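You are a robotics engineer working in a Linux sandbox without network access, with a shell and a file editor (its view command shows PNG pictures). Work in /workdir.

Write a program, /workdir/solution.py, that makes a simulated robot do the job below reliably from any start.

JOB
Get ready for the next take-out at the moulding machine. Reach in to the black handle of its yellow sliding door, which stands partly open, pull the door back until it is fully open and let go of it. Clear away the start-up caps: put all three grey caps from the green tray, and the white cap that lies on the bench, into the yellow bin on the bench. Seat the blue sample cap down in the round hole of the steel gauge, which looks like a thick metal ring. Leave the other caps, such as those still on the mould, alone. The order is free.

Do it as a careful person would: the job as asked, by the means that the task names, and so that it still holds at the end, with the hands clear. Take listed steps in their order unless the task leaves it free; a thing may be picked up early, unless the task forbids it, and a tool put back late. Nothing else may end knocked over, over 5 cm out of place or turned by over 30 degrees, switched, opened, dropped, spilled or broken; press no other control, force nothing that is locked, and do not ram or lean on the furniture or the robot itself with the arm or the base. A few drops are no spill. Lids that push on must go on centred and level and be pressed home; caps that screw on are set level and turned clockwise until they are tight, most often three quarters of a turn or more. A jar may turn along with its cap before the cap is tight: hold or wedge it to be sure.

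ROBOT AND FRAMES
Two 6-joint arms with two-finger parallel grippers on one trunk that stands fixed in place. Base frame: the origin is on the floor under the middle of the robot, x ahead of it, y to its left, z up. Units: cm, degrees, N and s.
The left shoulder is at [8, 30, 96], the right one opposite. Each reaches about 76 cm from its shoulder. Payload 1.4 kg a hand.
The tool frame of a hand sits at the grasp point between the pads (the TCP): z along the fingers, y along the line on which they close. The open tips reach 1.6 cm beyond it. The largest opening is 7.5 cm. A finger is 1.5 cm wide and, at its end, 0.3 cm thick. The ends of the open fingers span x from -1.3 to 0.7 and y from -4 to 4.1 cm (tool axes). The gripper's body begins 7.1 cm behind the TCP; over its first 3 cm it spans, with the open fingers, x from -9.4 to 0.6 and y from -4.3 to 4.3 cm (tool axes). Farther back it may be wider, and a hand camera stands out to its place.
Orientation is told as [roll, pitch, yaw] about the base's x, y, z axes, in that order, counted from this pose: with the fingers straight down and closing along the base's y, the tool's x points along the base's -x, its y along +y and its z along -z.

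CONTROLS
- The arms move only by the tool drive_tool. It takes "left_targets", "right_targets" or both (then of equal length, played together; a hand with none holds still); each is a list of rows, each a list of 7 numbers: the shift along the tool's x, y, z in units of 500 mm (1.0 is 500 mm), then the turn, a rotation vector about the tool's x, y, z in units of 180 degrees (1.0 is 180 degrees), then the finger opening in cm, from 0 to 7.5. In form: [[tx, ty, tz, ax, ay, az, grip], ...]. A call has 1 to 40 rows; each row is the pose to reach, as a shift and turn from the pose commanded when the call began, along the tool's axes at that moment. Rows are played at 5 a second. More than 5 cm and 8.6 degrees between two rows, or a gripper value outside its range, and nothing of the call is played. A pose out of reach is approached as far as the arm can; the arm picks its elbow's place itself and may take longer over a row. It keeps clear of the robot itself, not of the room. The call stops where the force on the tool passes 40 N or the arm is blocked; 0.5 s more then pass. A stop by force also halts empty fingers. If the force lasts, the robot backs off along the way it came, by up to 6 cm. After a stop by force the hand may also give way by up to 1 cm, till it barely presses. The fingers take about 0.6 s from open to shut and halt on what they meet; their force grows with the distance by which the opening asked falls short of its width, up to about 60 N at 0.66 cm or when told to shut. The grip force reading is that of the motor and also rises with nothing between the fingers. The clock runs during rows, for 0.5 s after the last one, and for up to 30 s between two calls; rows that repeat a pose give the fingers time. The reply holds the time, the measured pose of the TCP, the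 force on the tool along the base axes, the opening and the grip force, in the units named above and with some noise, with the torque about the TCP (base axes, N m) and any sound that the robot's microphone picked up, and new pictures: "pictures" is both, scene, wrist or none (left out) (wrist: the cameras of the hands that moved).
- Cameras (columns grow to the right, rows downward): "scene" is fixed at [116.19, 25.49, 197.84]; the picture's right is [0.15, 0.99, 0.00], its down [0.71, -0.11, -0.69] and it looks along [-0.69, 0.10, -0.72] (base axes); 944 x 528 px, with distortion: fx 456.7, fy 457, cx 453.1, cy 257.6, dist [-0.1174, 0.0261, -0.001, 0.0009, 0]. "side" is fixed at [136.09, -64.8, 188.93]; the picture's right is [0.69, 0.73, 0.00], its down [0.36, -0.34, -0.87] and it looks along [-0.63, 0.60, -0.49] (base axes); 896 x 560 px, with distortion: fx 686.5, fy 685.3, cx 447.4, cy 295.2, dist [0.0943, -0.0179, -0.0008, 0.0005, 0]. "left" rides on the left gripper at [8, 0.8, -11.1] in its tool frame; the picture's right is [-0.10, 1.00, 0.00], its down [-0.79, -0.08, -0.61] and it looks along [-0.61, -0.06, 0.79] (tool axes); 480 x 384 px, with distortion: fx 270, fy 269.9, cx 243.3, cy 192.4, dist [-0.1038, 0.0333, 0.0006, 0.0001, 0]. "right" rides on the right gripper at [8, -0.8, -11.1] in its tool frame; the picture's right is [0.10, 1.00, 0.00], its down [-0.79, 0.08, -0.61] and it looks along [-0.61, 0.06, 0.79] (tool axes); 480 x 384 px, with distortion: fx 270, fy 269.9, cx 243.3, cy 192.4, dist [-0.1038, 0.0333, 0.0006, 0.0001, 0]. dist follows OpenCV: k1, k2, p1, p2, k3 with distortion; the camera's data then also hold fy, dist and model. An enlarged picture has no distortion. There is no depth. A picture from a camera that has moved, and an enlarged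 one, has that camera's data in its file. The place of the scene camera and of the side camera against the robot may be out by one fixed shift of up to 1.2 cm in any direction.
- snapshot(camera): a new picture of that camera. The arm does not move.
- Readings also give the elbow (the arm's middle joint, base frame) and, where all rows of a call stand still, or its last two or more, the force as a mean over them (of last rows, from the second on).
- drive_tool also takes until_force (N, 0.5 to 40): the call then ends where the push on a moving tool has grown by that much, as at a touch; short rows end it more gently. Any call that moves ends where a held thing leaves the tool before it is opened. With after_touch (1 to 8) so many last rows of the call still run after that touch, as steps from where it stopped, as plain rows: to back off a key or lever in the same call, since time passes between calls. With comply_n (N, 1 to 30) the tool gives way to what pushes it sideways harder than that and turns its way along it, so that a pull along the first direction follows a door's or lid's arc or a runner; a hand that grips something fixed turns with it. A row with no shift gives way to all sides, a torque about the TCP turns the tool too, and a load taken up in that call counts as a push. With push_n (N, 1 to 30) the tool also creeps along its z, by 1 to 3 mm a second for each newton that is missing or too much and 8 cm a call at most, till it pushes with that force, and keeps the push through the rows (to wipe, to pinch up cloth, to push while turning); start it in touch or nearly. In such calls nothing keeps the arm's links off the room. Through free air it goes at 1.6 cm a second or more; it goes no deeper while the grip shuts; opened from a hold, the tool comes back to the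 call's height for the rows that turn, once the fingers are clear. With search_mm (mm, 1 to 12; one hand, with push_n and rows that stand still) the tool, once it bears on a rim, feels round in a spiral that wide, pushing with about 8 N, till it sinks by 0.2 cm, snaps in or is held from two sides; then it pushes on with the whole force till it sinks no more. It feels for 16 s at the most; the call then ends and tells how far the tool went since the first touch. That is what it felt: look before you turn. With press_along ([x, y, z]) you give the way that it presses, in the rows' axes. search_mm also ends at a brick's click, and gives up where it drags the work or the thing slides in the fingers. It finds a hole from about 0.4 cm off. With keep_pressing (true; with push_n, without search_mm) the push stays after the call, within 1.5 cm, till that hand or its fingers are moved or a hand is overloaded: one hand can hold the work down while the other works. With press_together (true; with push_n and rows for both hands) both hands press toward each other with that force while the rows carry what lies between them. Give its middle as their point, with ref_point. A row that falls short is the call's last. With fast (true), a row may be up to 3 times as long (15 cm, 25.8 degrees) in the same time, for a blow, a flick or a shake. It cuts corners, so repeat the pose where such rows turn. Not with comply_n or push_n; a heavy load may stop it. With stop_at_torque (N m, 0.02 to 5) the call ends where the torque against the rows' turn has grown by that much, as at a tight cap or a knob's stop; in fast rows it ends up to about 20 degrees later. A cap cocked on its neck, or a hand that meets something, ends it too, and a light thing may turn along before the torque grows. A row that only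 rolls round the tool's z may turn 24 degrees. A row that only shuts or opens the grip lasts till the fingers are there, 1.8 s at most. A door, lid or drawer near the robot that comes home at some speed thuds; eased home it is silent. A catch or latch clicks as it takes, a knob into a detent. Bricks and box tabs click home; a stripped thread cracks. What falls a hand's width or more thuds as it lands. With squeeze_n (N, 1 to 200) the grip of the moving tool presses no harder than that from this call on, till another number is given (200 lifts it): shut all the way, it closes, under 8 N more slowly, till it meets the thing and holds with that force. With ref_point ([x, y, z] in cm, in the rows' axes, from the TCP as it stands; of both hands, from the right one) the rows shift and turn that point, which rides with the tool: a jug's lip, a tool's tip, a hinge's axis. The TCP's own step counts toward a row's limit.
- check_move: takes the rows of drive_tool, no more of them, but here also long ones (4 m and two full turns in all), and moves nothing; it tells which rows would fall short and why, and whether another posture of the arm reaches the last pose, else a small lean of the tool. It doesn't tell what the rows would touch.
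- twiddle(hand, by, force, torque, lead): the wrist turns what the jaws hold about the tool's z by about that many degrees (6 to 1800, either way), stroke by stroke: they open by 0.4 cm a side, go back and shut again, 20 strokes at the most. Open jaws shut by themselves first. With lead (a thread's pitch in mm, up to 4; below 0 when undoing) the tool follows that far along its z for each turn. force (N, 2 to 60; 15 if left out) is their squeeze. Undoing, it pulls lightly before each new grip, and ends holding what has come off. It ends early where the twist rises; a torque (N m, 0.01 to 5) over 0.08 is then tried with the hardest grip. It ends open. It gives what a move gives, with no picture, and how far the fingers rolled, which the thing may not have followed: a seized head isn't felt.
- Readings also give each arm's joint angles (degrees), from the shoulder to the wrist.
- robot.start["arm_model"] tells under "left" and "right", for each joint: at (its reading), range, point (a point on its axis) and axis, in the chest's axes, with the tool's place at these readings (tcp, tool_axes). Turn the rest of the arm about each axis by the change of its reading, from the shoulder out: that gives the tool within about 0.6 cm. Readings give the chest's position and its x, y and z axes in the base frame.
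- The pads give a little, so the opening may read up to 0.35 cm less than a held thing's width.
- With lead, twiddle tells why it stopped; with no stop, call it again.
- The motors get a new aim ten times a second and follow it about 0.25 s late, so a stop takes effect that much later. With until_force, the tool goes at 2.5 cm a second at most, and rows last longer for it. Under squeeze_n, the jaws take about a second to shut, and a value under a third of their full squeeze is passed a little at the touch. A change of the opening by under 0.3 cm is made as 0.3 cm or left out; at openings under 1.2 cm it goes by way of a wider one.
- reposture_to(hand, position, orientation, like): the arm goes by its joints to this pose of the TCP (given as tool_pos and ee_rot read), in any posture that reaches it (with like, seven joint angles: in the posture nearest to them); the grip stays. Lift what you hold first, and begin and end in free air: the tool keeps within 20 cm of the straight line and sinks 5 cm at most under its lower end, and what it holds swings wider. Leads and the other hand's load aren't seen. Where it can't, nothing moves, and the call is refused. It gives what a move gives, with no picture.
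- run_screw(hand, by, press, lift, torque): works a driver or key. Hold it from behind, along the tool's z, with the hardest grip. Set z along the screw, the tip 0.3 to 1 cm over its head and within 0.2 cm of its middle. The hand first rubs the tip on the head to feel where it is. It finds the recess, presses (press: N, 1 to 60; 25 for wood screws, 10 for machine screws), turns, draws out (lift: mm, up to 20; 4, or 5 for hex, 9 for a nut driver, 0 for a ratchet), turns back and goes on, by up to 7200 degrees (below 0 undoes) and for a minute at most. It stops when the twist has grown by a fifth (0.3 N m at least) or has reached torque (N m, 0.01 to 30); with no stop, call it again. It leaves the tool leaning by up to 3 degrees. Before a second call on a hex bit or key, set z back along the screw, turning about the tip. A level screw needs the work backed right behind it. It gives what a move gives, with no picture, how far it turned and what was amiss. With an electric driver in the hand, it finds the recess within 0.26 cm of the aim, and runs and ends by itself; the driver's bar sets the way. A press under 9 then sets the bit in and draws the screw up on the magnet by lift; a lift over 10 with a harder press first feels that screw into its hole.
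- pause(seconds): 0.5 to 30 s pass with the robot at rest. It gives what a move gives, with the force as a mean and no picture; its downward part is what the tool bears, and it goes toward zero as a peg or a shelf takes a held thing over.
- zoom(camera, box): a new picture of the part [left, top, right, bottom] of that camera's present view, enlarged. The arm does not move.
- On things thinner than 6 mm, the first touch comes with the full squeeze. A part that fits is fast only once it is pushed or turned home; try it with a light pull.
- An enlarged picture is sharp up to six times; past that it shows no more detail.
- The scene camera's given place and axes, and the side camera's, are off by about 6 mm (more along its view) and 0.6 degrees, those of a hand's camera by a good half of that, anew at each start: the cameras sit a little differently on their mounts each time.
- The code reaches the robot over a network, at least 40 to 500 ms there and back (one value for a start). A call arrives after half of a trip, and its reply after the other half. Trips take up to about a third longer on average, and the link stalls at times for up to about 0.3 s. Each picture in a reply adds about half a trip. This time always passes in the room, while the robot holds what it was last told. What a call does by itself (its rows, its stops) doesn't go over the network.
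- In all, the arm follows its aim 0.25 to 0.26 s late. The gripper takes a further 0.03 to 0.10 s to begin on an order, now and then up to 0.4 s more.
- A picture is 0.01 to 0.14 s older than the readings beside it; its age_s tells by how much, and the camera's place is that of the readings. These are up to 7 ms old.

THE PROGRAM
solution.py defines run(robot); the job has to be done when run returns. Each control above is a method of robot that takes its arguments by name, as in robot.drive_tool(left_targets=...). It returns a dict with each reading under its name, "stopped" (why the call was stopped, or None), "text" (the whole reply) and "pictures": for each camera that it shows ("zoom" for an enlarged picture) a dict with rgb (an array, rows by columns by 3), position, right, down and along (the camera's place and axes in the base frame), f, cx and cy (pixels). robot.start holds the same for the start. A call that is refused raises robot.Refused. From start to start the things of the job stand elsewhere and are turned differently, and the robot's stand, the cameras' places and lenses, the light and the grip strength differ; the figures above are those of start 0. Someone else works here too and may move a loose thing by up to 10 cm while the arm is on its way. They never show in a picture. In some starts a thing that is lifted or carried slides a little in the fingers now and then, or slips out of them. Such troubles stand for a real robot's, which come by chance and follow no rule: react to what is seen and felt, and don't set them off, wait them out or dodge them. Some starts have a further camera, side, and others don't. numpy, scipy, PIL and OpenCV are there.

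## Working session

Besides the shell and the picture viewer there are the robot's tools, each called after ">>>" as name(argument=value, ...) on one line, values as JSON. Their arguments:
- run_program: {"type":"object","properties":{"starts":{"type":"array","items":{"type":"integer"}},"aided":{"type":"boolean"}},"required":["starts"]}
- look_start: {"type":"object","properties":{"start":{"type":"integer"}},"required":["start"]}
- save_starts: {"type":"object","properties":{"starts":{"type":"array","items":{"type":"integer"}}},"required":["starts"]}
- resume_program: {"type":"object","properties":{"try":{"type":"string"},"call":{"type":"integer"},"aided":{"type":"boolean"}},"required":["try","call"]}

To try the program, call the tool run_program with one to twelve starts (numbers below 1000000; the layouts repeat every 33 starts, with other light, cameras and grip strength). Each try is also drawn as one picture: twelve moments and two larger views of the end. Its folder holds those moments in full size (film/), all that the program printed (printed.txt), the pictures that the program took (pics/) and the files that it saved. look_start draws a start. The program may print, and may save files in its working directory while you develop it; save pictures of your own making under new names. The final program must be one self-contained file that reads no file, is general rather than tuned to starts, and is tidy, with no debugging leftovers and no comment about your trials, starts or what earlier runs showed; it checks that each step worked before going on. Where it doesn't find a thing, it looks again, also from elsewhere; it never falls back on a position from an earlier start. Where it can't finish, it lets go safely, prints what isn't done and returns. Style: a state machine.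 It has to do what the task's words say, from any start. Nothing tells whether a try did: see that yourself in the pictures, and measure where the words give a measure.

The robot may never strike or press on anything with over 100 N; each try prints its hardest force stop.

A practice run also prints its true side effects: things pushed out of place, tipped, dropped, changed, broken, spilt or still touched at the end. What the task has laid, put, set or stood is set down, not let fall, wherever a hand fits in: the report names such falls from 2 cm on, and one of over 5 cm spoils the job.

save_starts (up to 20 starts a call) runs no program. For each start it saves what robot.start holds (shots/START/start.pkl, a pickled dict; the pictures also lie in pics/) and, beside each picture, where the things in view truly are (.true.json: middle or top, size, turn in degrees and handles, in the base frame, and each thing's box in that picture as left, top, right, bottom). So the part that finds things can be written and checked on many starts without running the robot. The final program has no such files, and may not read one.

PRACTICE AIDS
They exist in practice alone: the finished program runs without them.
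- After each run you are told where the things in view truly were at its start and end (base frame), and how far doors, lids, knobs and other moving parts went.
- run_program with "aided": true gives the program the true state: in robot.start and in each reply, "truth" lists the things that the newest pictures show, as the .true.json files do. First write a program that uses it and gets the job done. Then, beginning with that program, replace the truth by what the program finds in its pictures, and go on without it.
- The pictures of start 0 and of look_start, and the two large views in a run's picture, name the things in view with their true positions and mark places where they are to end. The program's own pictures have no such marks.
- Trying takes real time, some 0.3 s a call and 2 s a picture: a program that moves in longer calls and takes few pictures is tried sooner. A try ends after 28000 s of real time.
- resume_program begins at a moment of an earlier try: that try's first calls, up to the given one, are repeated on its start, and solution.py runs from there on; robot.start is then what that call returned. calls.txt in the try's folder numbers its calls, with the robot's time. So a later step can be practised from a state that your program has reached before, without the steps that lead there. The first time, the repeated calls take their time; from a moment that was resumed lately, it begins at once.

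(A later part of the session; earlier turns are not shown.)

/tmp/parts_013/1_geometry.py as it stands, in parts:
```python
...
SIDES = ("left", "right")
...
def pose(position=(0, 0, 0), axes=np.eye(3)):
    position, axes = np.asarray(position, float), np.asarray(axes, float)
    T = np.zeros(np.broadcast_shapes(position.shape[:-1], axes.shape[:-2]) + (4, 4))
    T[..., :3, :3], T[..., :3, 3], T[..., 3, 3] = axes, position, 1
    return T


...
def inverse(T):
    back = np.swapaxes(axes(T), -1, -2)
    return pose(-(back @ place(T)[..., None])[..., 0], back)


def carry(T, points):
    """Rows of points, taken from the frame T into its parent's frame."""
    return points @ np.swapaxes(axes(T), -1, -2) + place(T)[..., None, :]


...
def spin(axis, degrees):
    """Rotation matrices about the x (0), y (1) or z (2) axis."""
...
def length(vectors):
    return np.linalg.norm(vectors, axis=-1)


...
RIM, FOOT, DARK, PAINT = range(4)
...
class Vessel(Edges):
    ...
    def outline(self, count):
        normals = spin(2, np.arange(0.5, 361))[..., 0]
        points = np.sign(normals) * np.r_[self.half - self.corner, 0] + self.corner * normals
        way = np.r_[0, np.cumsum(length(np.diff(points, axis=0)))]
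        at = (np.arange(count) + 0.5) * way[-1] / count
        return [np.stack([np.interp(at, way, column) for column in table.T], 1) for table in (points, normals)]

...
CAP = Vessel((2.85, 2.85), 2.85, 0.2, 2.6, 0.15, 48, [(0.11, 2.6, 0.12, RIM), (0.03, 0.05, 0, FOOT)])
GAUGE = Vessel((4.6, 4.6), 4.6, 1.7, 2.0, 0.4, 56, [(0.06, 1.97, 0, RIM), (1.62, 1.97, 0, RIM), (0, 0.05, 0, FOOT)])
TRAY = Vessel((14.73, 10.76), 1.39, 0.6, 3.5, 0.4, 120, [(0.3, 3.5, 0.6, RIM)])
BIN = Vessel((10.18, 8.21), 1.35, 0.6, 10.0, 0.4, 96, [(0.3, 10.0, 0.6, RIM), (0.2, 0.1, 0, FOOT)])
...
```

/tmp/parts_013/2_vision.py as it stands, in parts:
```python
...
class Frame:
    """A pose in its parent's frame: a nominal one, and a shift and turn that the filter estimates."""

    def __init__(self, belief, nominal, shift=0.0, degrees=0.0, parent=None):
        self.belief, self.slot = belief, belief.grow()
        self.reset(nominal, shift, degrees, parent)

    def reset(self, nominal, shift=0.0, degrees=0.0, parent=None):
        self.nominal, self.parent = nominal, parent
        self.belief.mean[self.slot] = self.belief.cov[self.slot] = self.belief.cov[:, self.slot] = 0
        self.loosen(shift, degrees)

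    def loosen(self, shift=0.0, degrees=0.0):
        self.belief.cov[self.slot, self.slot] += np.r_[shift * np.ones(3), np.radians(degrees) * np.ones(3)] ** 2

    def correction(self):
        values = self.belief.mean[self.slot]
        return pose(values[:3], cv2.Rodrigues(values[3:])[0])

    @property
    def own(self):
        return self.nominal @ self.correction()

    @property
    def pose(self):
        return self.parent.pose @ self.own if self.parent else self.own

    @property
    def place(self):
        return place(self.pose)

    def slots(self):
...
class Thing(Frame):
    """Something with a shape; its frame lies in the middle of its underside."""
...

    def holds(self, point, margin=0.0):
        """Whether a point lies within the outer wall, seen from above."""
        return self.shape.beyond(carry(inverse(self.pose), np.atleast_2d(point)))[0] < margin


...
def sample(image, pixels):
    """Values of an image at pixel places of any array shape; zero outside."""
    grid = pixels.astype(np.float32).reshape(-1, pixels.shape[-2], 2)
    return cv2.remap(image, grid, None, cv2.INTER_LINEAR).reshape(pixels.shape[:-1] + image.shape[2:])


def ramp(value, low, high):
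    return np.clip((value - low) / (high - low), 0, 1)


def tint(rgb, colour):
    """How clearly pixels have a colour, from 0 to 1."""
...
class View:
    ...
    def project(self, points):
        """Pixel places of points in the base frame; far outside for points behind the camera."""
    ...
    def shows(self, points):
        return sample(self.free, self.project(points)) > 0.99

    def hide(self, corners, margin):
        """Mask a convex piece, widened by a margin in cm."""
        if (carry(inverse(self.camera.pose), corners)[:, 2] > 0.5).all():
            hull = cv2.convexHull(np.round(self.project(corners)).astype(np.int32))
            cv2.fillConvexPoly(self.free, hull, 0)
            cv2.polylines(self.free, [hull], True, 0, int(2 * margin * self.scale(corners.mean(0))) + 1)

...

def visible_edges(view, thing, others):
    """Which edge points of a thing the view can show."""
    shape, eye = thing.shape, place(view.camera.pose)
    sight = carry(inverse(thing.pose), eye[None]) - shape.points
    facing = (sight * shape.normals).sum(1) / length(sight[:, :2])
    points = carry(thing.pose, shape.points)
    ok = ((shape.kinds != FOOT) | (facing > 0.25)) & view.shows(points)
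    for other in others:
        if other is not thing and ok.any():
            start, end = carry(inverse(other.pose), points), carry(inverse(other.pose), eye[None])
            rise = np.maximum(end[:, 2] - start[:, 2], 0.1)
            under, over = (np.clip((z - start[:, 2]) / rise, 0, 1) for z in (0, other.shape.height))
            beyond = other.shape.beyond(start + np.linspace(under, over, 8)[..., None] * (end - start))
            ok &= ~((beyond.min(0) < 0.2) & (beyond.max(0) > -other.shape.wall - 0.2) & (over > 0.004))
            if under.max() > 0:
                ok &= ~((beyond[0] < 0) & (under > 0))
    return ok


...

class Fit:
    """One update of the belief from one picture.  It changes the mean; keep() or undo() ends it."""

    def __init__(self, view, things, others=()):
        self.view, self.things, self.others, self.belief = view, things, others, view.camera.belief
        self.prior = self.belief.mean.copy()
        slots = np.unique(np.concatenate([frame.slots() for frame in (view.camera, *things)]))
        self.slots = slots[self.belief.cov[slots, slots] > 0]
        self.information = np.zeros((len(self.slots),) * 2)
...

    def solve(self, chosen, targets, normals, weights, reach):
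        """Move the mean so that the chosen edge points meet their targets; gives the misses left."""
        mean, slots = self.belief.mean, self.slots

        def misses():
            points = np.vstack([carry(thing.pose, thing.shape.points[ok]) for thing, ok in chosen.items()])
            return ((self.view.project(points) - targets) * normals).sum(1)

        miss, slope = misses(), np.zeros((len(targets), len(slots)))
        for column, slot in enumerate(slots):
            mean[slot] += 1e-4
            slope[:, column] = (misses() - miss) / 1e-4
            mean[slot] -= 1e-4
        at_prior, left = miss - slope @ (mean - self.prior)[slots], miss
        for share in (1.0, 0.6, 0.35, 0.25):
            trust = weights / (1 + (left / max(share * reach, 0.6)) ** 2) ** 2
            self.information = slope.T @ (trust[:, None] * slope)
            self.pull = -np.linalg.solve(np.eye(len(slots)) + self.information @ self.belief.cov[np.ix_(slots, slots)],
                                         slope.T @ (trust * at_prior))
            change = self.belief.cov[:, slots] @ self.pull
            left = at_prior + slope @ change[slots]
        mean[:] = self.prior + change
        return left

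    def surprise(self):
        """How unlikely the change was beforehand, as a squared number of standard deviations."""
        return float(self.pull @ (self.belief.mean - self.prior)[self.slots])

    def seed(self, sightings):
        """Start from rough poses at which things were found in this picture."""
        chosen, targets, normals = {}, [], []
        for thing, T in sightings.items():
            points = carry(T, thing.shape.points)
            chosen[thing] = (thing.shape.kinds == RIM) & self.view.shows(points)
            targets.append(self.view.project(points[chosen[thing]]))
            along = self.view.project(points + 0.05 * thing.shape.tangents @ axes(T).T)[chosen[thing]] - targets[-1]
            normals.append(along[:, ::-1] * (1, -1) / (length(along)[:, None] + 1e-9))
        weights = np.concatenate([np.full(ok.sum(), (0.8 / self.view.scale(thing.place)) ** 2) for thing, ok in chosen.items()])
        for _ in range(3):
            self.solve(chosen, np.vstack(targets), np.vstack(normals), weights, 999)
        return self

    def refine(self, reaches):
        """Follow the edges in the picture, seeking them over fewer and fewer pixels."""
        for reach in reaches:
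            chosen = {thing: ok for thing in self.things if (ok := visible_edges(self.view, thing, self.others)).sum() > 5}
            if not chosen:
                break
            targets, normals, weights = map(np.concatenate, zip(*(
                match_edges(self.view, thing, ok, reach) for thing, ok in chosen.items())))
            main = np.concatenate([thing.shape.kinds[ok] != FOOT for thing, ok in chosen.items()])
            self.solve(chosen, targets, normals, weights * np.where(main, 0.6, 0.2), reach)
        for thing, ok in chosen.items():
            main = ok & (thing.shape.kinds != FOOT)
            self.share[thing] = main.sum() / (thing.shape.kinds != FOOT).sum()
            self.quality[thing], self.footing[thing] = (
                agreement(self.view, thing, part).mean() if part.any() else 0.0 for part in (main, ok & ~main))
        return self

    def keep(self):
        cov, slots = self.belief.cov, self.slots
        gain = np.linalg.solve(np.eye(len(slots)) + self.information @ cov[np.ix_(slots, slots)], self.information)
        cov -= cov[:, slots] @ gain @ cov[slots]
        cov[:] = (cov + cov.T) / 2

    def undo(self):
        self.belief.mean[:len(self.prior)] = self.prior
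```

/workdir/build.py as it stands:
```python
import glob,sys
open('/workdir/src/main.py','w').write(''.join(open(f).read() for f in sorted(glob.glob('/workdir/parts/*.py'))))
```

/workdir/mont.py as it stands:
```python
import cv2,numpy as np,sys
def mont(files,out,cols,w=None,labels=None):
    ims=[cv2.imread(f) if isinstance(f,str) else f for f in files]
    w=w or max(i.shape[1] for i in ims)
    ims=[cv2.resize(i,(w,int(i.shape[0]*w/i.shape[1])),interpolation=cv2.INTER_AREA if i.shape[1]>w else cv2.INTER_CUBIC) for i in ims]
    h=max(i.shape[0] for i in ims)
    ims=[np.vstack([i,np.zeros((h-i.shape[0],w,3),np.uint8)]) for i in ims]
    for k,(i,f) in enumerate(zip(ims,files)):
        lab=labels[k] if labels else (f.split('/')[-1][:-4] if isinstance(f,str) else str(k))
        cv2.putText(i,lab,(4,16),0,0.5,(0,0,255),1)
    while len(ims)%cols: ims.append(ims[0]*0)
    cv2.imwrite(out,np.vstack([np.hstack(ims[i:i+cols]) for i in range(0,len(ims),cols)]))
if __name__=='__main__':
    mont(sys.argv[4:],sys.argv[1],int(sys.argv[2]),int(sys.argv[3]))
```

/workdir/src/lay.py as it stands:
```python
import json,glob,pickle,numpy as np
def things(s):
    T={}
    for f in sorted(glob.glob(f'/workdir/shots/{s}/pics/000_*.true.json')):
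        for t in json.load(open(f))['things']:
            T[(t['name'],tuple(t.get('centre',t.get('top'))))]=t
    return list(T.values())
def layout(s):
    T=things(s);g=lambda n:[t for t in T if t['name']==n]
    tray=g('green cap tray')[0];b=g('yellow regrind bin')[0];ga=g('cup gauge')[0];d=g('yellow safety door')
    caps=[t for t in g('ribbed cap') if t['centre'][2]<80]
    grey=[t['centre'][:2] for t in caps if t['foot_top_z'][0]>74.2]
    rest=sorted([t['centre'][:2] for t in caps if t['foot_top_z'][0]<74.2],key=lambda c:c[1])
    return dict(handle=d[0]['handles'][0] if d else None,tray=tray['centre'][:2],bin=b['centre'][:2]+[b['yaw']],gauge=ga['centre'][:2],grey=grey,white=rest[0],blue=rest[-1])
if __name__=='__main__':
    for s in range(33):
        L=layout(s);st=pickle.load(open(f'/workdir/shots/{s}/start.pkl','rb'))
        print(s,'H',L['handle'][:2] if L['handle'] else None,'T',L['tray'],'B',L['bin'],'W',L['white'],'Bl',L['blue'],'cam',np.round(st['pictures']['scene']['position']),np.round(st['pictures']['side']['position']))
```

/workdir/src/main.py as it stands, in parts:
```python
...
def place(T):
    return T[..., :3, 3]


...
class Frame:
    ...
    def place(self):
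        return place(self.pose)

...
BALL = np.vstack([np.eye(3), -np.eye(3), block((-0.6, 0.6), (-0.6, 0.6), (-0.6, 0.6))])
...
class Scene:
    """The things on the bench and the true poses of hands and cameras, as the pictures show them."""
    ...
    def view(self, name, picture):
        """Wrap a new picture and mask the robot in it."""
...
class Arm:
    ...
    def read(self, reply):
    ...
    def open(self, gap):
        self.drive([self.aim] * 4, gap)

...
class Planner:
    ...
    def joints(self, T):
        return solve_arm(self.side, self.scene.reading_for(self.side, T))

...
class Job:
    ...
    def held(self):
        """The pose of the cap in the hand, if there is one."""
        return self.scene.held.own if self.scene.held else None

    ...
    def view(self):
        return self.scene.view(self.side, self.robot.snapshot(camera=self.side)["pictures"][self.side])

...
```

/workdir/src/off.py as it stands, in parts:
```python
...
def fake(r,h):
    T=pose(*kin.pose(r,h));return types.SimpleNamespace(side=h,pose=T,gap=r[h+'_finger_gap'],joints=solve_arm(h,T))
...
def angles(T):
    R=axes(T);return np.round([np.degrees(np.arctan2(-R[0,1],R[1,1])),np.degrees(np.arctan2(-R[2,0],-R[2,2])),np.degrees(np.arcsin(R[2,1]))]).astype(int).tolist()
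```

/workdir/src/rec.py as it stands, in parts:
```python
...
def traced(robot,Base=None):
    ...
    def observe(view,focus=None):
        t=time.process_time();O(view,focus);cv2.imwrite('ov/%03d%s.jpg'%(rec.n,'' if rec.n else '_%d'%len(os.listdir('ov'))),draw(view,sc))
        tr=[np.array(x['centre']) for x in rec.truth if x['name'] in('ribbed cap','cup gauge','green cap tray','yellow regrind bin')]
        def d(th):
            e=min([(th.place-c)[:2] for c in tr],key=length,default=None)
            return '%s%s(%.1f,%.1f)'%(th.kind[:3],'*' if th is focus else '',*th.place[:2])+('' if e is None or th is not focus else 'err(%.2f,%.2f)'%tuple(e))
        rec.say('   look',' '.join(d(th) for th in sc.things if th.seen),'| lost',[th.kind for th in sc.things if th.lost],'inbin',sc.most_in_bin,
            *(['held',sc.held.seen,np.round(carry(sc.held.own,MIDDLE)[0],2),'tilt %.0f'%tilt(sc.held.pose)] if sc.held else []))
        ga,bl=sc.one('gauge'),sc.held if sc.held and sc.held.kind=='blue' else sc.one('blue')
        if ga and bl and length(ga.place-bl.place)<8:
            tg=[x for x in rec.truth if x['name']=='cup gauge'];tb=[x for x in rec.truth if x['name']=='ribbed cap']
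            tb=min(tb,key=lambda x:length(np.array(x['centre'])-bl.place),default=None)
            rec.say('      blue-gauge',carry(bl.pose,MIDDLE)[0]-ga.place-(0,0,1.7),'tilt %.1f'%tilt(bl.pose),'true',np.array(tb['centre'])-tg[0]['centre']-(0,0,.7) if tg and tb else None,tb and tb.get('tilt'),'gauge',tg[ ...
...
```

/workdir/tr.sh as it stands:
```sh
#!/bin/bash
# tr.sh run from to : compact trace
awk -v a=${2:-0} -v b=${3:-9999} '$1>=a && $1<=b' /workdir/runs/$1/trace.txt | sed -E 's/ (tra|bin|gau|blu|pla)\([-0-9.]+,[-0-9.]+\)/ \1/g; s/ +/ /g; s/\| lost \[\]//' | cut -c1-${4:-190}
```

View /workdir/v/a.png

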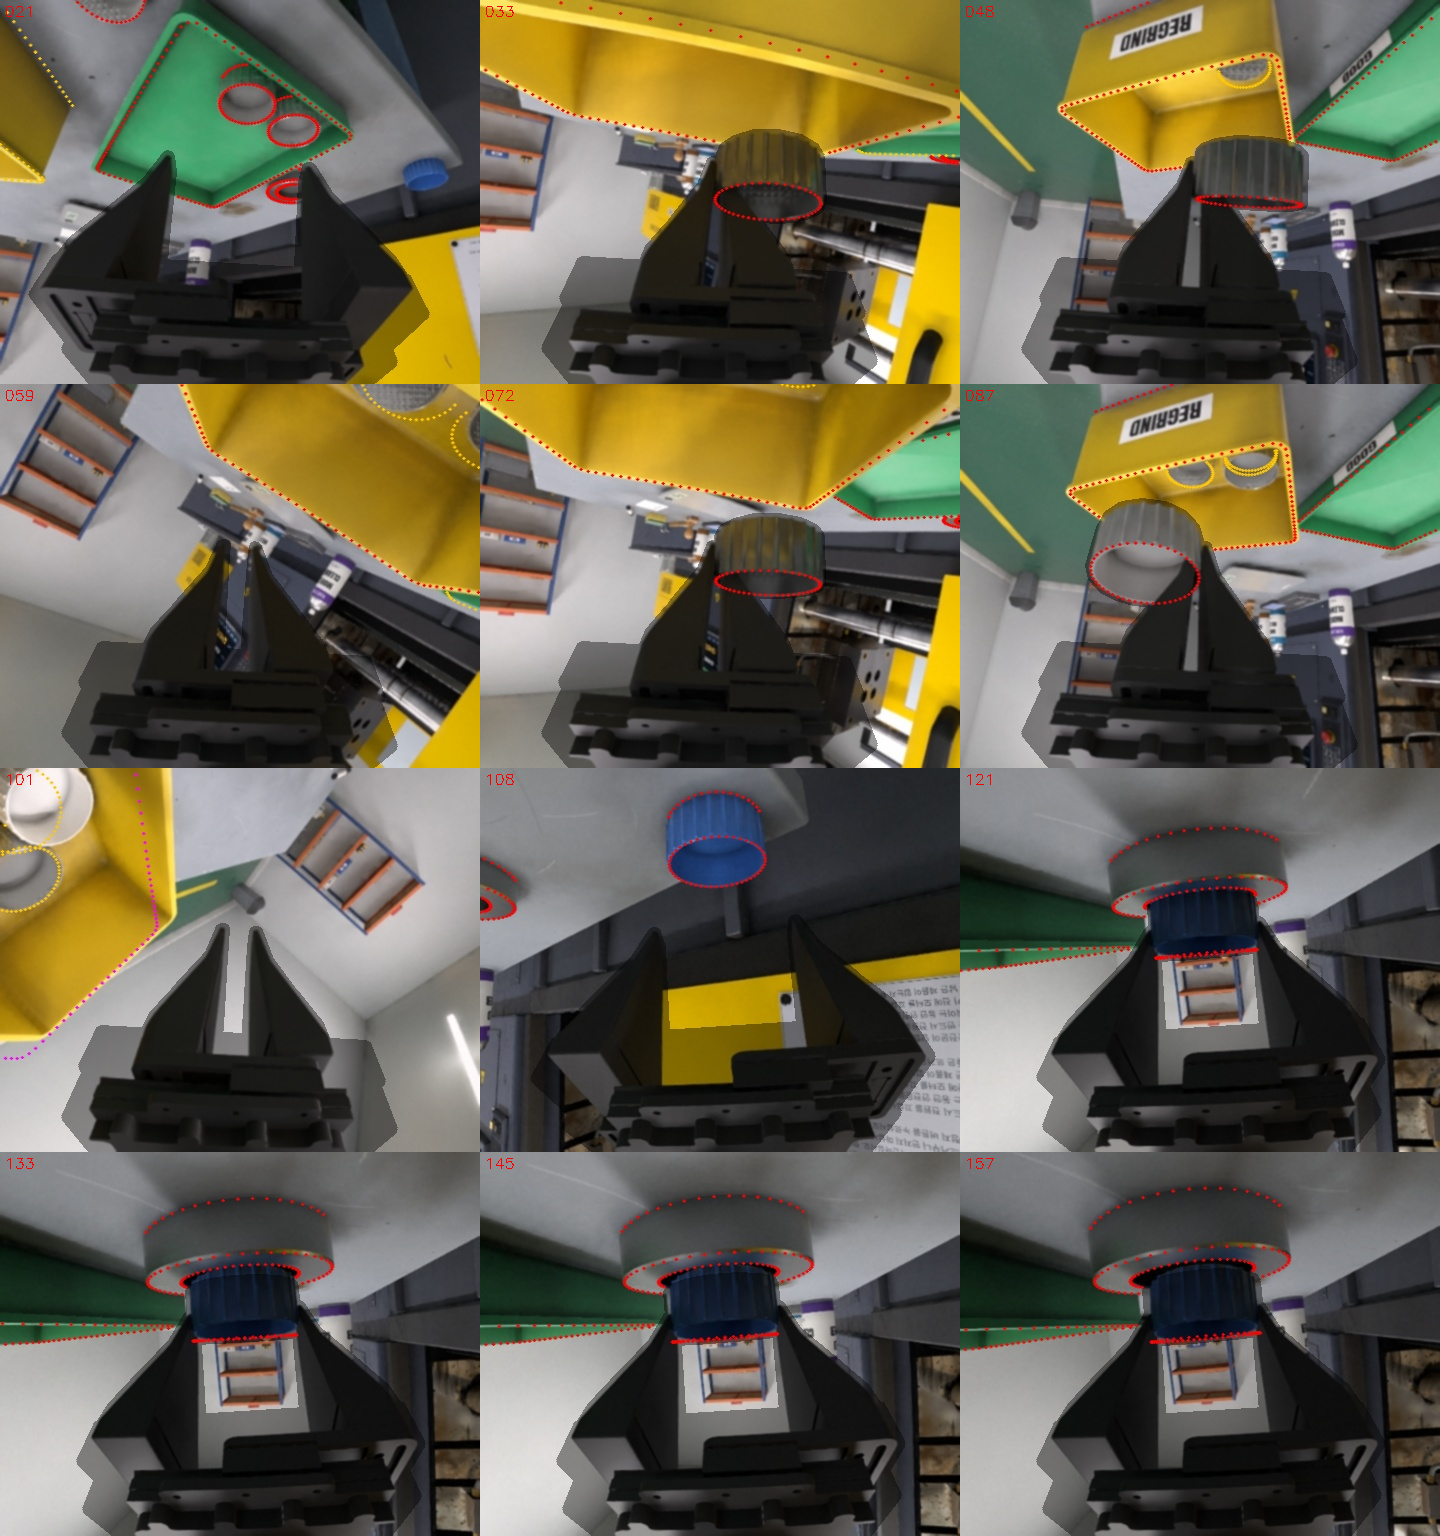

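```bash
cd /workdir && cat > /tmp/d2.py <<'EOF'
import sys,pickle,numpy as np
sys.path.insert(0,'/workdir/src')
from off import *
run,a,b,h=sys.argv[1],int(sys.argv[2]),int(sys.argv[3]),sys.argv[4]
log=pickle.load(open(f'/workdir/runs/{run}/log.pkl','rb'))
for n,(name,kw,r) in enumerate(log):
    if a<=n<=b and 'left_tool_pos' in r:
        rows=kw.get(h+'_targets');A=fake(r,h)
        print(n,name[:6],len(rows) if rows else '',np.array(rows[-1][:3])*50 if rows else '',place(A.pose),angles(A.pose),'q',A.joints.round(),'F',np.array(r[h+'_wrist_force']),'gap',A.gap,(r.get('stopped') or '')[:20])
EOF
python3 /tmp/d2.py 017_start1 16 21 left; python3 /tmp/d2.py 017_start9 71 76 right;  python3 /tmp/d2.py 017_start9 88 98 right; for s in 22 19 28 25; do echo == $s; ./tr.sh 017_start$s | grep -E "SETBACK|release|!|set_aside" | cut -c1-130 | uniq -f2 -w30; done
```

```text
16 drive_ 6 [-4.8   3.24  9.52] [61.81 -6.35 89.86] [-31, 50, -3] q [-33.  65.  35.  30.  -0.  -4.] F [ 3.  -2.  -0.1] gap 0.32 
18 drive_ 15 [ 7.45  1.1   6.85] [63.61 -6.94 82.23] [-32, 49, -3] q [-32.  79.  24.  28.  -2.  -3.] F [-9.9  6.3  3.1] gap 0.32 
19 drive_ 6 [ 0.01 -0.14  0.01] [62.59 -6.22 79.49] [-31, 45, -3] q [-32.  81.  25.  29.  -2.  -3.] F [-8.9  5.5 -0.4] gap 0.32 stopped in row 3 (le
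20 drive_ 4 [ 0.  0.  0.] [62.61 -6.25 79.54] [-31, 45, -3] q [-32.  81.  25.  29.  -2.  -3.] F [-2.5  1.3 -1.2] gap 1.52 
21 drive_ 16 [-8.62 -0.73 -8.44] [62.7  -6.34 92.2 ] [-32, 53, -4] q [-32.  64.  34.  29.  -2.  -3.] F [ 2.  -0.5 -1.3] gap 1.52 
71 drive_ 9 [-5.06  2.37  7.31] [ 73.91 -18.12  91.77] [32, 57, -9] q [  8.  66.  33.  24.  15. -21.] F [-10.2  -1.3  -1.1] gap 0.41 
73 drive_ 16 [ 9.18  1.94  5.6 ] [ 75.31 -18.    84.68] [32, 55, -10] q [  8.  79.  22.  24.  14. -23.] F [-10.   -1.8   5.8] gap 0.37 
74 drive_ 8 [ 0.14 -0.34 -0.08] [ 73.74 -18.26  80.12] [33, 50, -8] q [  8.  82.  24.  25.  15. -22.] F [13.   1.5 -1.7] gap 0.36 stopped in row 4 (ri
75 drive_ 4 [ 0.  0.  0.] [ 73.99 -18.26  80.82] [33, 51, -8] q [  8.  81.  25.  24.  15. -22.] F [ 5.3  0.2 -1.6] gap 1.46 
76 drive_ 16 [-10.11  -2.    -8.13] [ 74.04 -18.25  93.81] [32, 58, -11] q [  8.  66.  31.  26.  15. -22.] F [ 9.1  0.4  0.2] gap 1.46 
88 drive_ 16 [-8.94  5.95 10.27] [ 76.91 -14.85  91.79] [-28, 53, 40] q [ 12.  71.  30.  17. -13.  54.] F [-8.8 -2.9  0. ] gap 0.34 
90 drive_ 16 [ 7.67 -7.45  5.24] [ 77.59 -14.16  81.68] [-29, 52, 41] q [ 12.  83.  29.   7. -12.  54.] F [-10.8  -2.5   3.4] gap 0.35 
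91 drive_ 3 [-0.41 -0.01 -0.04] [ 77.7 -14.3  81.7] [-29, 52, 40] q [ 12.  84.  27.   8. -12.  54.] F [ 2.4  0.   1.2] gap 0.35 
92 drive_ 5 [-1.16  1.22 -0.32] [ 77.73 -14.44  82.04] [-29, 52, 40] q [ 12.  83.  27.   8. -13.  54.] F [-14.6  -2.8   1.7] gap 0.35 
93 drive_ 11 [-5.15  5.41 -3.82] [ 77.64 -14.54  88.72] [-27, 54, 42] q [ 12.  74.  33.   9. -13.  54.] F [ 9.9  2.1 -0.8] gap 0.35 
94 drive_ 16 [ -6.24  -5.14 -14.73] [ 64.31 -22.02  95.11] [11, 36, -1] q [ 8. 56. 34. 54.  1. -3.] F [ 1.4  0.4 -2.6] gap 0.35 
96 drive_ 19 [-8.47  4.17 13.05] [ 77.81 -15.56  91.68] [-41, 48, 51] q [ 12.  70.  36.  10. -16.  66.] F [-10.2  -2.5   0.3] gap 0.35 
98 drive_ 16 [ 5.56 -8.17  4.76] [ 78.46 -15.11  81.45] [-42, 46, 50] q [ 12.  84.  30.   4. -16.  67.] F [-8.8 -1.5  3.3] gap 0.35 
== 22
 17 55 release left [74.54 5.67 79.84] [-26, 64, 12] gap 0.36 cap z 78.56 tilt 29
 34 100 release left [74.59 7.59 80.58] [-24, 63, 2] gap 0.32 cap z 79.55 tilt 25
 49 146 release left [74.3 5.54 80.31] [-27, 64, 13] gap 0.32 cap z 78.75 tilt 31
 66 194 SETBACK the hand does not get down into the bin [74.46 5.59 82.24] gap 0.32
115 314 release left [76.43 9.44 81.67] [-21, 66, 30] gap 0.32 cap z 79.51 tilt 41
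136 363 release left [59.04 50.61 77.86] [29, 30, 0] gap 5.65 cap z 75.99 tilt 1
== 19
 20 54 release left [64.54 6.98 77.83] [-40, 30, 8] gap 0.29 cap z 76.86 tilt 19
 36 96 release left [60.34 -3.39 79.15] [40, 15, -26] gap 0.29 cap z 76.69 tilt 24
 52 139 SETBACK the hand does not get down into the bin [65.85 1.74 79.61] gap 0.3
 59 160 release left [64.94 1.66 78.06] [-43, 40, 4] gap 0.3 cap z 77.17 tilt 25
 77 206 SETBACK the hand does not get down into the bin [66.07 -4. 81.31] gap 0.35
 87 233 release left [65.63 -5.26 79.64] [10, 40, -27] gap 0.29 cap z 77.21 tilt 29
106 273 release left [48.33 50.95 77.84] [33, 14, -1] gap 5.63 cap z 76.15 tilt 1
112 281 SETBACK the cap is not seated [49.83 51.01 83.84] gap 7.23
116 286 SETBACK no grasp for the cap where it is now [47.15 49.71 89.75] gap 7.23
== 28
 18 51 release left [59.99 -7.02 78.82] [-4, 32, -24] gap 0.35 cap z 76.99 tilt 27
 29 88 SETBACK no grasp for the cap where it is now [45.83 16.67 89.29] gap 2.19
 46 143 release left [68.81 -3.63 79.38] [-62, 48, 30] gap 0.35 cap z 77.07 tilt 31
 63 190 release left [ 61.6 -11.38 79.38] [-16, 46, -22] gap 0.32 cap z 77.07 tilt 22
 83 253 release right [58.53 -6.19 78.95] [5, 22, 5] gap 0.41 cap z 78.18 tilt 5
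104 296 SETBACK out of reach [63.67 40.46 79.46] gap 5.59
113 312 SETBACK out of reach [63.53 40.43 79.71] gap 5.59
122 327 SETBACK out of reach [63.34 40.41 79.7 ] gap 5.59
132 343 SETBACK out of reach [63.25 40.54 79.45] gap 5.59
142 360 SETBACK out of reach [63.51 40.32 79.78] gap 5.59
152 376 SETBACK out of reach [63.46 40.48 79.65] gap 5.59
161 391 SETBACK out of reach [63.31 40.51 79.74] gap 5.59
165 398 SETBACK no way into the gauge [59.31 38.65 88.69] gap 5.59
174 411 SETBACK out of reach [63.41 40.42 79.57] gap 5.59
176 416 set_aside left
179 422 release left [63.36 27.11 77.92] [-4, 23, 0] gap 5.59 cap z 75.75 tilt 1
== 25
 22 62 release right [ 72.3 -23.54 77.33] [7, 48, -5] gap 0.53 cap z 76.03 tilt 5
 39 105 release right [ 72.52 -28.27 78.95] [-4, 46, -19] gap 0.34 cap z 76.82 tilt 19
 58 162 release right [ 80.92 -24.71 81.04] [91, 17, -65] gap 0.39 cap z 78.26 tilt 66
 77 210 release right [ 78.58 -18.96 80.8 ] [-52, 38, 51] gap 0.34 cap z 77.84 tilt 50
 83 228 SETBACK no grasp for the cap where it is now [51.34 24.48 87.66] gap 7.5
115 273 SETBACK the fingers have missed the handle [ 73.82 40.21 121.42] gap 2.13
```

```bash
cd /workdir && cat > /tmp/z1.py <<'EOF'
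import sys,pickle,numpy as np,cv2
def pic(run,n):
    log=pickle.load(open(f'/workdir/runs/{run}/log.pkl','rb'));return list(log[n][2]['pictures'].values())[0]['rgb'][...,::-1]
ims=[pic('017_start9',48)[0:190,60:460],pic('017_start9',21)[0:190,60:460],pic('017_start1',92)[80:270,0:400],pic('017_start1',17)[0:190,0:400]]
ims=[cv2.resize(i,None,fx=2,fy=2,interpolation=cv2.INTER_CUBIC) for i in ims]
cv2.imwrite('/workdir/v/a.png',np.vstack([np.hstack(ims[:2]),np.hstack(ims[2:])]))
EOF
python3 /tmp/z1.py
```

```text
(no output)
```

View /workdir/v/a.png

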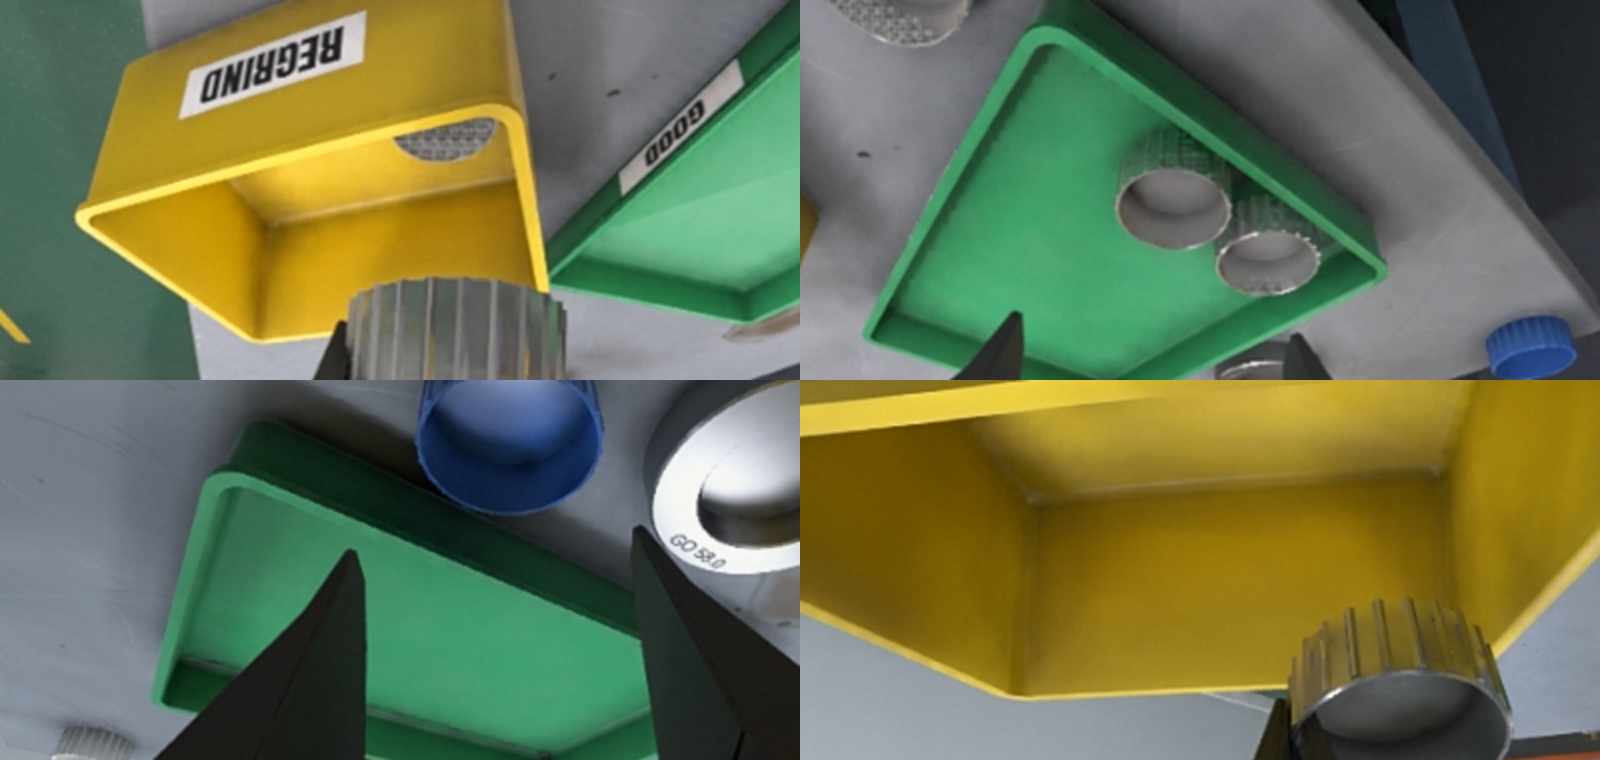

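```bash
cd /workdir && python3 - <<'EOF'
def sub(f,a,b,n=1):
    s=open(f).read(); assert s.count(a)>=1,(f,a); open(f,'w').write(s.replace(a,b,n))
f='parts/1_geometry.py'
sub(f,"[(0.3, 3.5, 0.6, RIM)])","[(0.3, 3.5, 0.6, RIM), (0.23, 0.1, 0, FOOT)])")
f='parts/2_vision.py'
s=open(f).read()
a=s.index('def visible_edges(');b=s.index('class Fit:')
s=s[:a]+'''def facing(view, thing):
    """For each edge point, how far its wall faces the camera: from -1 to 1."""
    sight = carry(inverse(thing.pose), place(view.camera.pose)[None]) - thing.shape.points
    return (sight * thing.shape.normals).sum(1) / length(sight[:, :2])


def visible_edges(view, thing, others):
    """Which edge points of a thing the view can show."""
    eye, points = place(view.camera.pose), carry(thing.pose, thing.shape.points)
    ok = ((thing.shape.kinds != FOOT) | (facing(view, thing) > 0.2)) & view.shows(points)
    for other in others:
        if other is not thing and ok.any():
            start, end = carry(inverse(other.pose), points), carry(inverse(other.pose), eye[None])
            rise = np.maximum(end[:, 2] - start[:, 2], 0.1)
            under, over = (np.clip((z - start[:, 2]) / rise, 0, 1) for z in (0, other.shape.height))
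            beyond = other.shape.beyond(start + np.linspace(under, over, 8)[..., None] * (end - start))
            ok &= ~((beyond.min(0) < 0.2) & (beyond.max(0) > -other.shape.wall - 0.2) & (over > 0.004))
            if under.max() > 0:
                ok &= ~((beyond[0] < 0) & (under > 0))
    return ok


class Trace:
    """Chosen edge points of a thing in a picture: their pixel places, outward normals and half band widths."""

    def __init__(self, view, thing, chosen):
        shape, T = thing.shape, thing.pose
        self.view, self.colour, self.kind, points = view, thing.colour, shape.kinds[0], shape.points[chosen]
        self.pixels = view.project(carry(T, points))
        along = view.project(carry(T, points + 0.05 * shape.tangents[chosen])) - self.pixels
        outward = view.project(carry(T, points + 0.05 * shape.normals[chosen])) - self.pixels
        normals = along[:, ::-1] * (1, -1) / (length(along)[:, None] + 1e-9)
        across, widths = (outward * normals).sum(1), shape.widths[chosen]
        self.normals = normals * np.where(across < 0, -1, 1)[:, None]
        self.half = np.where(widths > 0, np.maximum(np.abs(across) * widths * 10, 0.9), 0)[:, None]
        self.outmost = ((shape.kinds == FOOT) | (facing(view, thing) < 0.05))[chosen, None]

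    def spots(self, offsets):
        return self.pixels[:, None] + offsets[..., None] * self.normals[:, None]

    def colours(self, offsets):
        sideways = (self.normals[:, ::-1] * (1, -1))[:, None]
        return sum(sample(self.view.image, self.spots(offsets) + k * sideways) for k in (-1.5, 0, 1.5)) / 3

    def contrast(self, offsets, span):
        outer, inner = self.colours(offsets + span), self.colours(offsets - span)
        if self.kind == DARK:
            return 60 * np.maximum(np.log((outer.max(-1) + 10) / (inner.max(-1) + 10)), 0) * ramp(inner.max(-1), 150, 90)
        if self.kind == PAINT:
            return np.maximum((inner - outer) @ (0.5, 0.5, -1.0), 0)
        return length(outer - inner)

    def plausible(self, offsets, span):
        """Whether the thing's colour lies inside an edge at these offsets, and ends there if the edge is its outline."""
        if not self.colour:
            return 1.0
        inner, outer = (tint(self.colours(offsets + self.half + side * (span + 1.5)), self.colour) for side in (-1, 1))
        return inner * np.where(self.outmost, 1 - outer, 1)

    def match(self, reach):
        """Seek each edge point along its normal: the places found, and weights from 0 to 1."""
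        offsets = reach[:, None] * np.linspace(-1, 1, 25)
        span = np.maximum(reach[:, None] / 24, 0.7)
        strength = (sum(np.sqrt(self.contrast(offsets + side * self.half, span) + 2) for side in (-1, 1)) / 2) ** 2 - 2
        strength *= sample(self.view.free, self.spots(offsets)) > 0.99
        gate = self.plausible(offsets, span) * np.ones_like(strength)
        rows, best = np.arange(len(reach)), np.argmax(strength * gate * np.exp(-np.linspace(-1, 1, 25) ** 2), 1)
        near = np.clip(best[:, None] + np.arange(-3, 4), 1, 23)
        top = near[rows, strength[rows[:, None], near].argmax(1)]
        before, peak, after = (strength[rows, top + k] for k in (-1, 0, 1))
        fraction = np.clip((before - after) / (2 * np.minimum(before + after - 2 * peak, -1e-3)), -1, 1)
        found = offsets[rows, top] + fraction * reach / 12
        weights = np.maximum(peak, 0) / (peak + 8) * gate[rows, best] * (peak >= np.maximum(before, after))
        return self.spots(found[:, None])[:, 0], weights

    def agreement(self):
        """For each edge point, how well the picture's edges run along it there: one at best, zero by chance."""
        x, y = self.normals.T
        fit = sum((sample(self.view.grain, self.spots(side * self.half))[:, 0] * np.c_[x * x - y * y, 2 * x * y]).sum(1)
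                  for side in (-1, 1)) / 2
        return fit * np.ravel(0.4 + 0.6 * self.plausible(0 * self.half, 0.7))


'''+s[b:]
a=s.index('    def solve(self, chosen');b=s.index('    def surprise(self)')
s=s[:a]+'''    def pixels(self, chosen):
        return self.view.project(np.vstack([carry(thing.pose, thing.shape.points[ok]) for thing, ok in chosen.items()]))

    def slopes(self, chosen, normals):
        """How far the chosen edge points move along their normals with each of the corrections."""
        mean, pixels, columns = self.belief.mean, self.pixels(chosen), []
        for slot in self.slots:
            mean[slot] += 1e-4
            columns.append(((self.pixels(chosen) - pixels) * normals).sum(1) / 1e-4)
            mean[slot] -= 1e-4
        return np.array(columns).T

    def solve(self, slope, miss, weights, reach):
        """Move the mean so that edge points meet the targets that they now miss."""
        mean, slots = self.belief.mean, self.slots
        at_prior, left = miss - slope @ (mean - self.prior)[slots], miss
        for share in (1.0, 0.6, 0.35, 0.25):
            trust = weights / (1 + (left / np.maximum(share * reach, 0.6)) ** 2) ** 2
            self.information = slope.T @ (trust[:, None] * slope)
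            self.pull = -np.linalg.solve(np.eye(len(slots)) + self.information @ self.belief.cov[np.ix_(slots, slots)],
                                         slope.T @ (trust * at_prior))
            change = self.belief.cov[:, slots] @ self.pull
            left = at_prior + slope @ change[slots]
        mean[:] = self.prior + change

'''+s[b:]
sub_=lambda s,a,b:(s.replace(a,b,1) if a in s else 1/0)
s=sub_(s,'''        for _ in range(3):
            self.solve(chosen, np.vstack(targets), np.vstack(normals), weights, 999)
''','''        targets, normals = np.vstack(targets), np.vstack(normals)
        for _ in range(3):
            self.solve(self.slopes(chosen, normals), ((self.pixels(chosen) - targets) * normals).sum(1), weights, 999)
''')
a=s.index('    def refine(self');b=s.index('    def keep(self)')
s=s[:a]+'''    def refine(self, widths=(3.0, 2.0, 1.2, 0.6, 0.3, 0.0, 0.0)):
        """Follow the edges in the picture, seeking each over fewer and fewer times its uncertainty."""
        for width in widths:
            chosen = {thing: ok for thing in self.things if (ok := visible_edges(self.view, thing, self.others)).sum() > 5}
            if not chosen:
                break
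            traces = [Trace(self.view, thing, ok) for thing, ok in chosen.items()]
            normals = np.vstack([trace.normals for trace in traces])
            slope = self.slopes(chosen, normals)
            spread = np.sqrt(np.abs((slope @ self.belief.cov[np.ix_(self.slots, self.slots)] * slope).sum(1)))
            reach = np.minimum(2 + width * spread, 45)
            parts = np.split(reach, np.cumsum([len(trace.pixels) for trace in traces])[:-1])
            targets, weights = map(np.concatenate, zip(*(trace.match(part) for trace, part in zip(traces, parts))))
            weights *= np.concatenate([np.where(thing.shape.kinds[ok] == FOOT, 0.6 if thing.colour else 0.3, 1.0)
                                       for thing, ok in chosen.items()]) / (1.5 + (0.2 * reach) ** 2)
            self.solve(slope, ((self.pixels(chosen) - targets) * normals).sum(1), weights, reach)
        for thing, ok in chosen.items():
            fit, main = Trace(self.view, thing, ok).agreement(), thing.shape.kinds[ok] != FOOT
            self.share[thing] = main.sum() / (thing.shape.kinds != FOOT).sum()
            self.quality[thing], self.footing[thing] = (fit[part].mean() if part.any() else 0.0 for part in (main, ~main))
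        return self

'''+s[b:]
s=sub_(s,'''    """A pose in its parent's frame: a nominal one, and a shift and turn that the filter estimates."""
''','''    """A pose in its parent's frame: a nominal one, and a shift and turn that the filter estimates."""

    colour = None
''')
s=sub_(s,'''    def holds(self, point''','''    @property
    def colour(self):
        return {"tray": "green", "bin": "yellow", "blue": "blue"}.get(self.kind)

    def holds(self, point''')
open(f,'w').write(s)
EOF
python3 build.py
cat > /tmp/h1.py <<'EOF'
# true hand error at every wrist view, with the things fixed at their true places
import sys,glob,os; sys.path.insert(0,'/workdir/src')
from off import *
def truth_things(belief,truth,hand):
    out=[]
    for x in truth:
        k={'green cap tray':('tray',TRAY),'yellow regrind bin':('bin',BIN),'cup gauge':('gauge',GAUGE),'ribbed cap':('plain',CAP)}.get(x['name'])
        if k and x['tilt']<1 and x['foot_top_z'][0]<74.6:
            out.append(Thing(belief,*k,pose((*x['centre'][:2],x['foot_top_z'][0]),spin(2,x['yaw'])),0.04,(0,0,0 if k[1].round else .3)))
    return out
def do(run):
    log=pickle.load(open(f'/workdir/runs/{run}/log.pkl','rb'));st=log[0][2];arms={h:fake(st,h) for h in SIDES};sc=Scene(st,arms);res=[];rng=np.random.default_rng(0)
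    for h in SIDES: sc.view(h,st['pictures'][h])
    mounts={h:sc.cameras[h].own for h in SIDES};hist={h:[arms[h].joints] for h in SIDES};last=st
    for n,(name,kw,r) in enumerate(log):
        if 'left_tool_pos' in r:
            arms.update({h:fake(r,h) for h in SIDES});last=r
            for h in SIDES: hist[h].append(arms[h].joints)
        for cam,p in r.get('pictures',{}).items():
            if cam not in SIDES or not r.get('truth'): continue
            S=Scene(st,arms);S.calibrated=set(SIDES);v=S.view(cam,p);nom=S.hands[cam].nominal
            S.hands[cam].reset(nom,0.5,3.0);S.cameras[cam].reset(mounts[cam],parent=S.hands[cam])
            th=truth_things(S.belief,r['truth'],cam);held=[x for x in r['truth'] if x['name']=='ribbed cap' and length(np.array(x['centre'])-place(nom))<5.5 and arms[cam].gap<6 and abs(arms[cam].gap-3)>2]
            if held: v.hide(np.array(held[0]['centre'])+3.4*BALL,0.2)
            if not th: continue
            best=None
            for k in range(7):
                f=Fit(v,th,th)
                if k: S.belief.mean[S.hands[cam].slot]=rng.normal(size=6)*np.r_[.3,.3,.3,.04,.04,.04]
                if res and k==1 and res[-1]['side']==cam: S.belief.mean[S.hands[cam].slot]=res[-1]['x']
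                f.refine((2,1.3,.8,.4,.2,.1,0,0) if k==0 else (1,.6,.3,.15,0,0))
                npt={t:f.share[t]*(t.shape.kinds!=FOOT).sum() for t in th};score=sum(f.quality[t]*npt[t] for t in th);tot=sum(npt.values())
                if tot and (best is None or score>best[0]+.01):
                    P=S.belief.cov[np.ix_(f.slots,f.slots)];P=np.linalg.inv(np.linalg.inv(P)+f.information);i=[list(f.slots).index(s) for s in S.hands[cam].slot]
                    best=(score,score/tot,tot,S.belief.mean[S.hands[cam].slot].copy(),np.sqrt(np.diag(P))[i])
                f.undo()
            if best: res.append(dict(run=run,n=n,side=cam,q=arms[cam].joints,prev=hist[cam][-2] if len(hist[cam])>1 else None,T=nom,x=best[3],sd=best[4],quality=best[1],count=best[2],held=held,force=last[cam+'_wrist_force'],mount=mounts[cam]))
    pickle.dump(res,open(f'/tmp/he_{run}.pkl','wb'))
if __name__=='__main__':
  for run in sys.argv[1:]: do(run)
EOF
time (python3 /tmp/h1.py 017_start1 017_start19 014_start9 & python3 /tmp/h1.py 017_start28 017_start25 014_start0; wait)
cat > /tmp/h2.py <<'EOF'
import sys,pickle,numpy as np
np.set_printoptions(precision=1,suppress=True,linewidth=200,sign=' ')
for run in sys.argv[1:]:
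    for r in sorted(pickle.load(open(f'/tmp/he_{run}.pkl','rb')),key=lambda r:r['side']):
        if r['quality']>.6 and np.degrees(r['sd'][3:]).max()<.6: print('%3d %s'%(r['n'],r['side'][0]),' '.join('%4.0f'%x for x in r['q']),'|',' '.join('%5.2f'%x for x in r['x'][:3]),'|',' '.join('%5.1f'%x for x in np.degrees(r['x'][3:])),'| q%.2f %3d sd %.2f %.2f'%(r['quality'],r['count'],r['sd'][:3].max(),np.degrees(r['sd'][3:]).max()),'H'*len(r['held']))
EOF
python3 /tmp/h2.py 017_start1
```

```text
  0 l   -0   27   93   59    0    0 | -0.09 -0.19 -0.07 |  -0.5   3.2  -0.6 | q0.89 248 sd 0.09 0.27 
real	0m24.027s
user	0m39.047s
sys	0m0.671s
```

```bash
cd /workdir && sed -i "s/if r\['quality'\]>.6 and np.degrees(r\['sd'\]\[3:\]).max()<.6:/if 1:/" /tmp/h2.py; python3 /tmp/h2.py 017_start1 | head; python3 - <<'EOF'
import pickle
log=pickle.load(open('/workdir/runs/017_start1/log.pkl','rb'))
for n in range(5,18): print(n,log[n][0],len(log[n][2].get('truth') or []),list(log[n][2].get('pictures',{})),[x['name'][:6] for x in log[n][2].get('truth') or []])
EOF
```

```text
  0 l   -0   27   93   59    0    0 | -0.09 -0.19 -0.07 |  -0.5   3.2  -0.6 | q0.89 248 sd 0.09 0.27 
  7 l   -5   50   50   71   -2   -3 |  0.02 -0.05 -0.03 |   0.9   0.1   0.3 | q-0.01  83 sd 0.48 2.88 
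  9 l   -8   46   79   38   -0   -0 |  0.21 -0.01  0.12 |   0.8   1.4  -0.6 | q-0.01  56 sd 0.49 2.38 
 25 l  -16   42   61   70   -1   -1 |  0.01  0.32  0.66 |  -8.1   0.5   1.0 | q0.04 177 sd 0.46 1.09 
 27 l  -11   39   88   39  -11   38 |  0.28  0.34  0.28 |  -3.6   2.2  -3.3 | q0.02 108 sd 0.46 2.34 
 43 l   -8   39   66   68    1   -1 |  0.02 -0.23  0.62 |  -0.6  -0.0   2.1 | q0.10 226 sd 0.42 1.17 
 45 l  -10   20  130  -11    2   -2 | -0.02  0.00 -0.01 |  -0.0  -0.2   0.1 | q0.11 109 sd 0.50 2.95 
 62 l    6   44   58   69    1   -2 | -0.09 -0.12 -0.05 |   2.0  -1.3  -0.2 | q0.09  98 sd 0.45 1.78 
 66 l    7   46   58   70   -0    2 | -0.24 -0.42 -0.15 |   5.0  -2.4  -1.2 | q0.01 125 sd 0.42 1.52 
 69 l    7   45   59   70    0    2 | -0.42 -0.62 -0.09 |   5.6  -3.6  -1.9 | q-0.01 134 sd 0.42 1.53 
5 snapshot 9 ['left'] ['yellow', 'ribbed', 'yellow', 'ribbed', 'ribbed', 'ribbed', 'bore o', 'ribbed', 'green ']
6 drive_tool 11 [] ['yellow', 'ribbed', 'yellow', 'ribbed', 'ribbed', 'ribbed', 'bore o', 'ribbed', 'green ', 'cup ga', 'left b']
7 snapshot 11 ['left'] ['yellow', 'ribbed', 'yellow', 'ribbed', 'ribbed', 'ribbed', 'bore o', 'ribbed', 'green ', 'cup ga', 'left b']
8 drive_tool 11 [] ['yellow', 'ribbed', 'yellow', 'ribbed', 'ribbed', 'ribbed', 'bore o', 'ribbed', 'green ', 'cup ga', 'left b']
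9 snapshot 11 ['left'] ['yellow', 'ribbed', 'yellow', 'ribbed', 'ribbed', 'ribbed', 'bore o', 'ribbed', 'green ', 'cup ga', 'left b']
10 drive_tool 11 [] ['yellow', 'ribbed', 'yellow', 'ribbed', 'ribbed', 'ribbed', 'bore o', 'ribbed', 'green ', 'cup ga', 'left b']
11 drive_tool 11 [] ['yellow', 'ribbed', 'yellow', 'ribbed', 'ribbed', 'ribbed', 'bore o', 'ribbed', 'green ', 'cup ga', 'left b']
12 drive_tool 11 [] ['yellow', 'ribbed', 'yellow', 'ribbed', 'ribbed', 'ribbed', 'bore o', 'ribbed', 'green ', 'cup ga', 'left b']
13 drive_tool 11 [] ['yellow', 'ribbed', 'yellow', 'ribbed', 'ribbed', 'ribbed', 'bore o', 'ribbed', 'green ', 'cup ga', 'left b']
14 drive_tool 10 [] ['yellow', 'ribbed', 'yellow', 'ribbed', 'ribbed', 'ribbed', 'bore o', 'ribbed', 'green ', 'left b']
15 snapshot 10 ['left'] ['yellow', 'ribbed', 'yellow', 'ribbed', 'ribbed', 'ribbed', 'bore o', 'ribbed', 'green ', 'left b']
16 drive_tool 10 [] ['yellow', 'ribbed', 'yellow', 'ribbed', 'ribbed', 'ribbed', 'bore o', 'ribbed', 'left b', 'green ']
17 snapshot 10 ['left'] ['yellow', 'ribbed', 'yellow', 'ribbed', 'ribbed', 'ribbed', 'bore o', 'ribbed', 'left b', 'green ']
```

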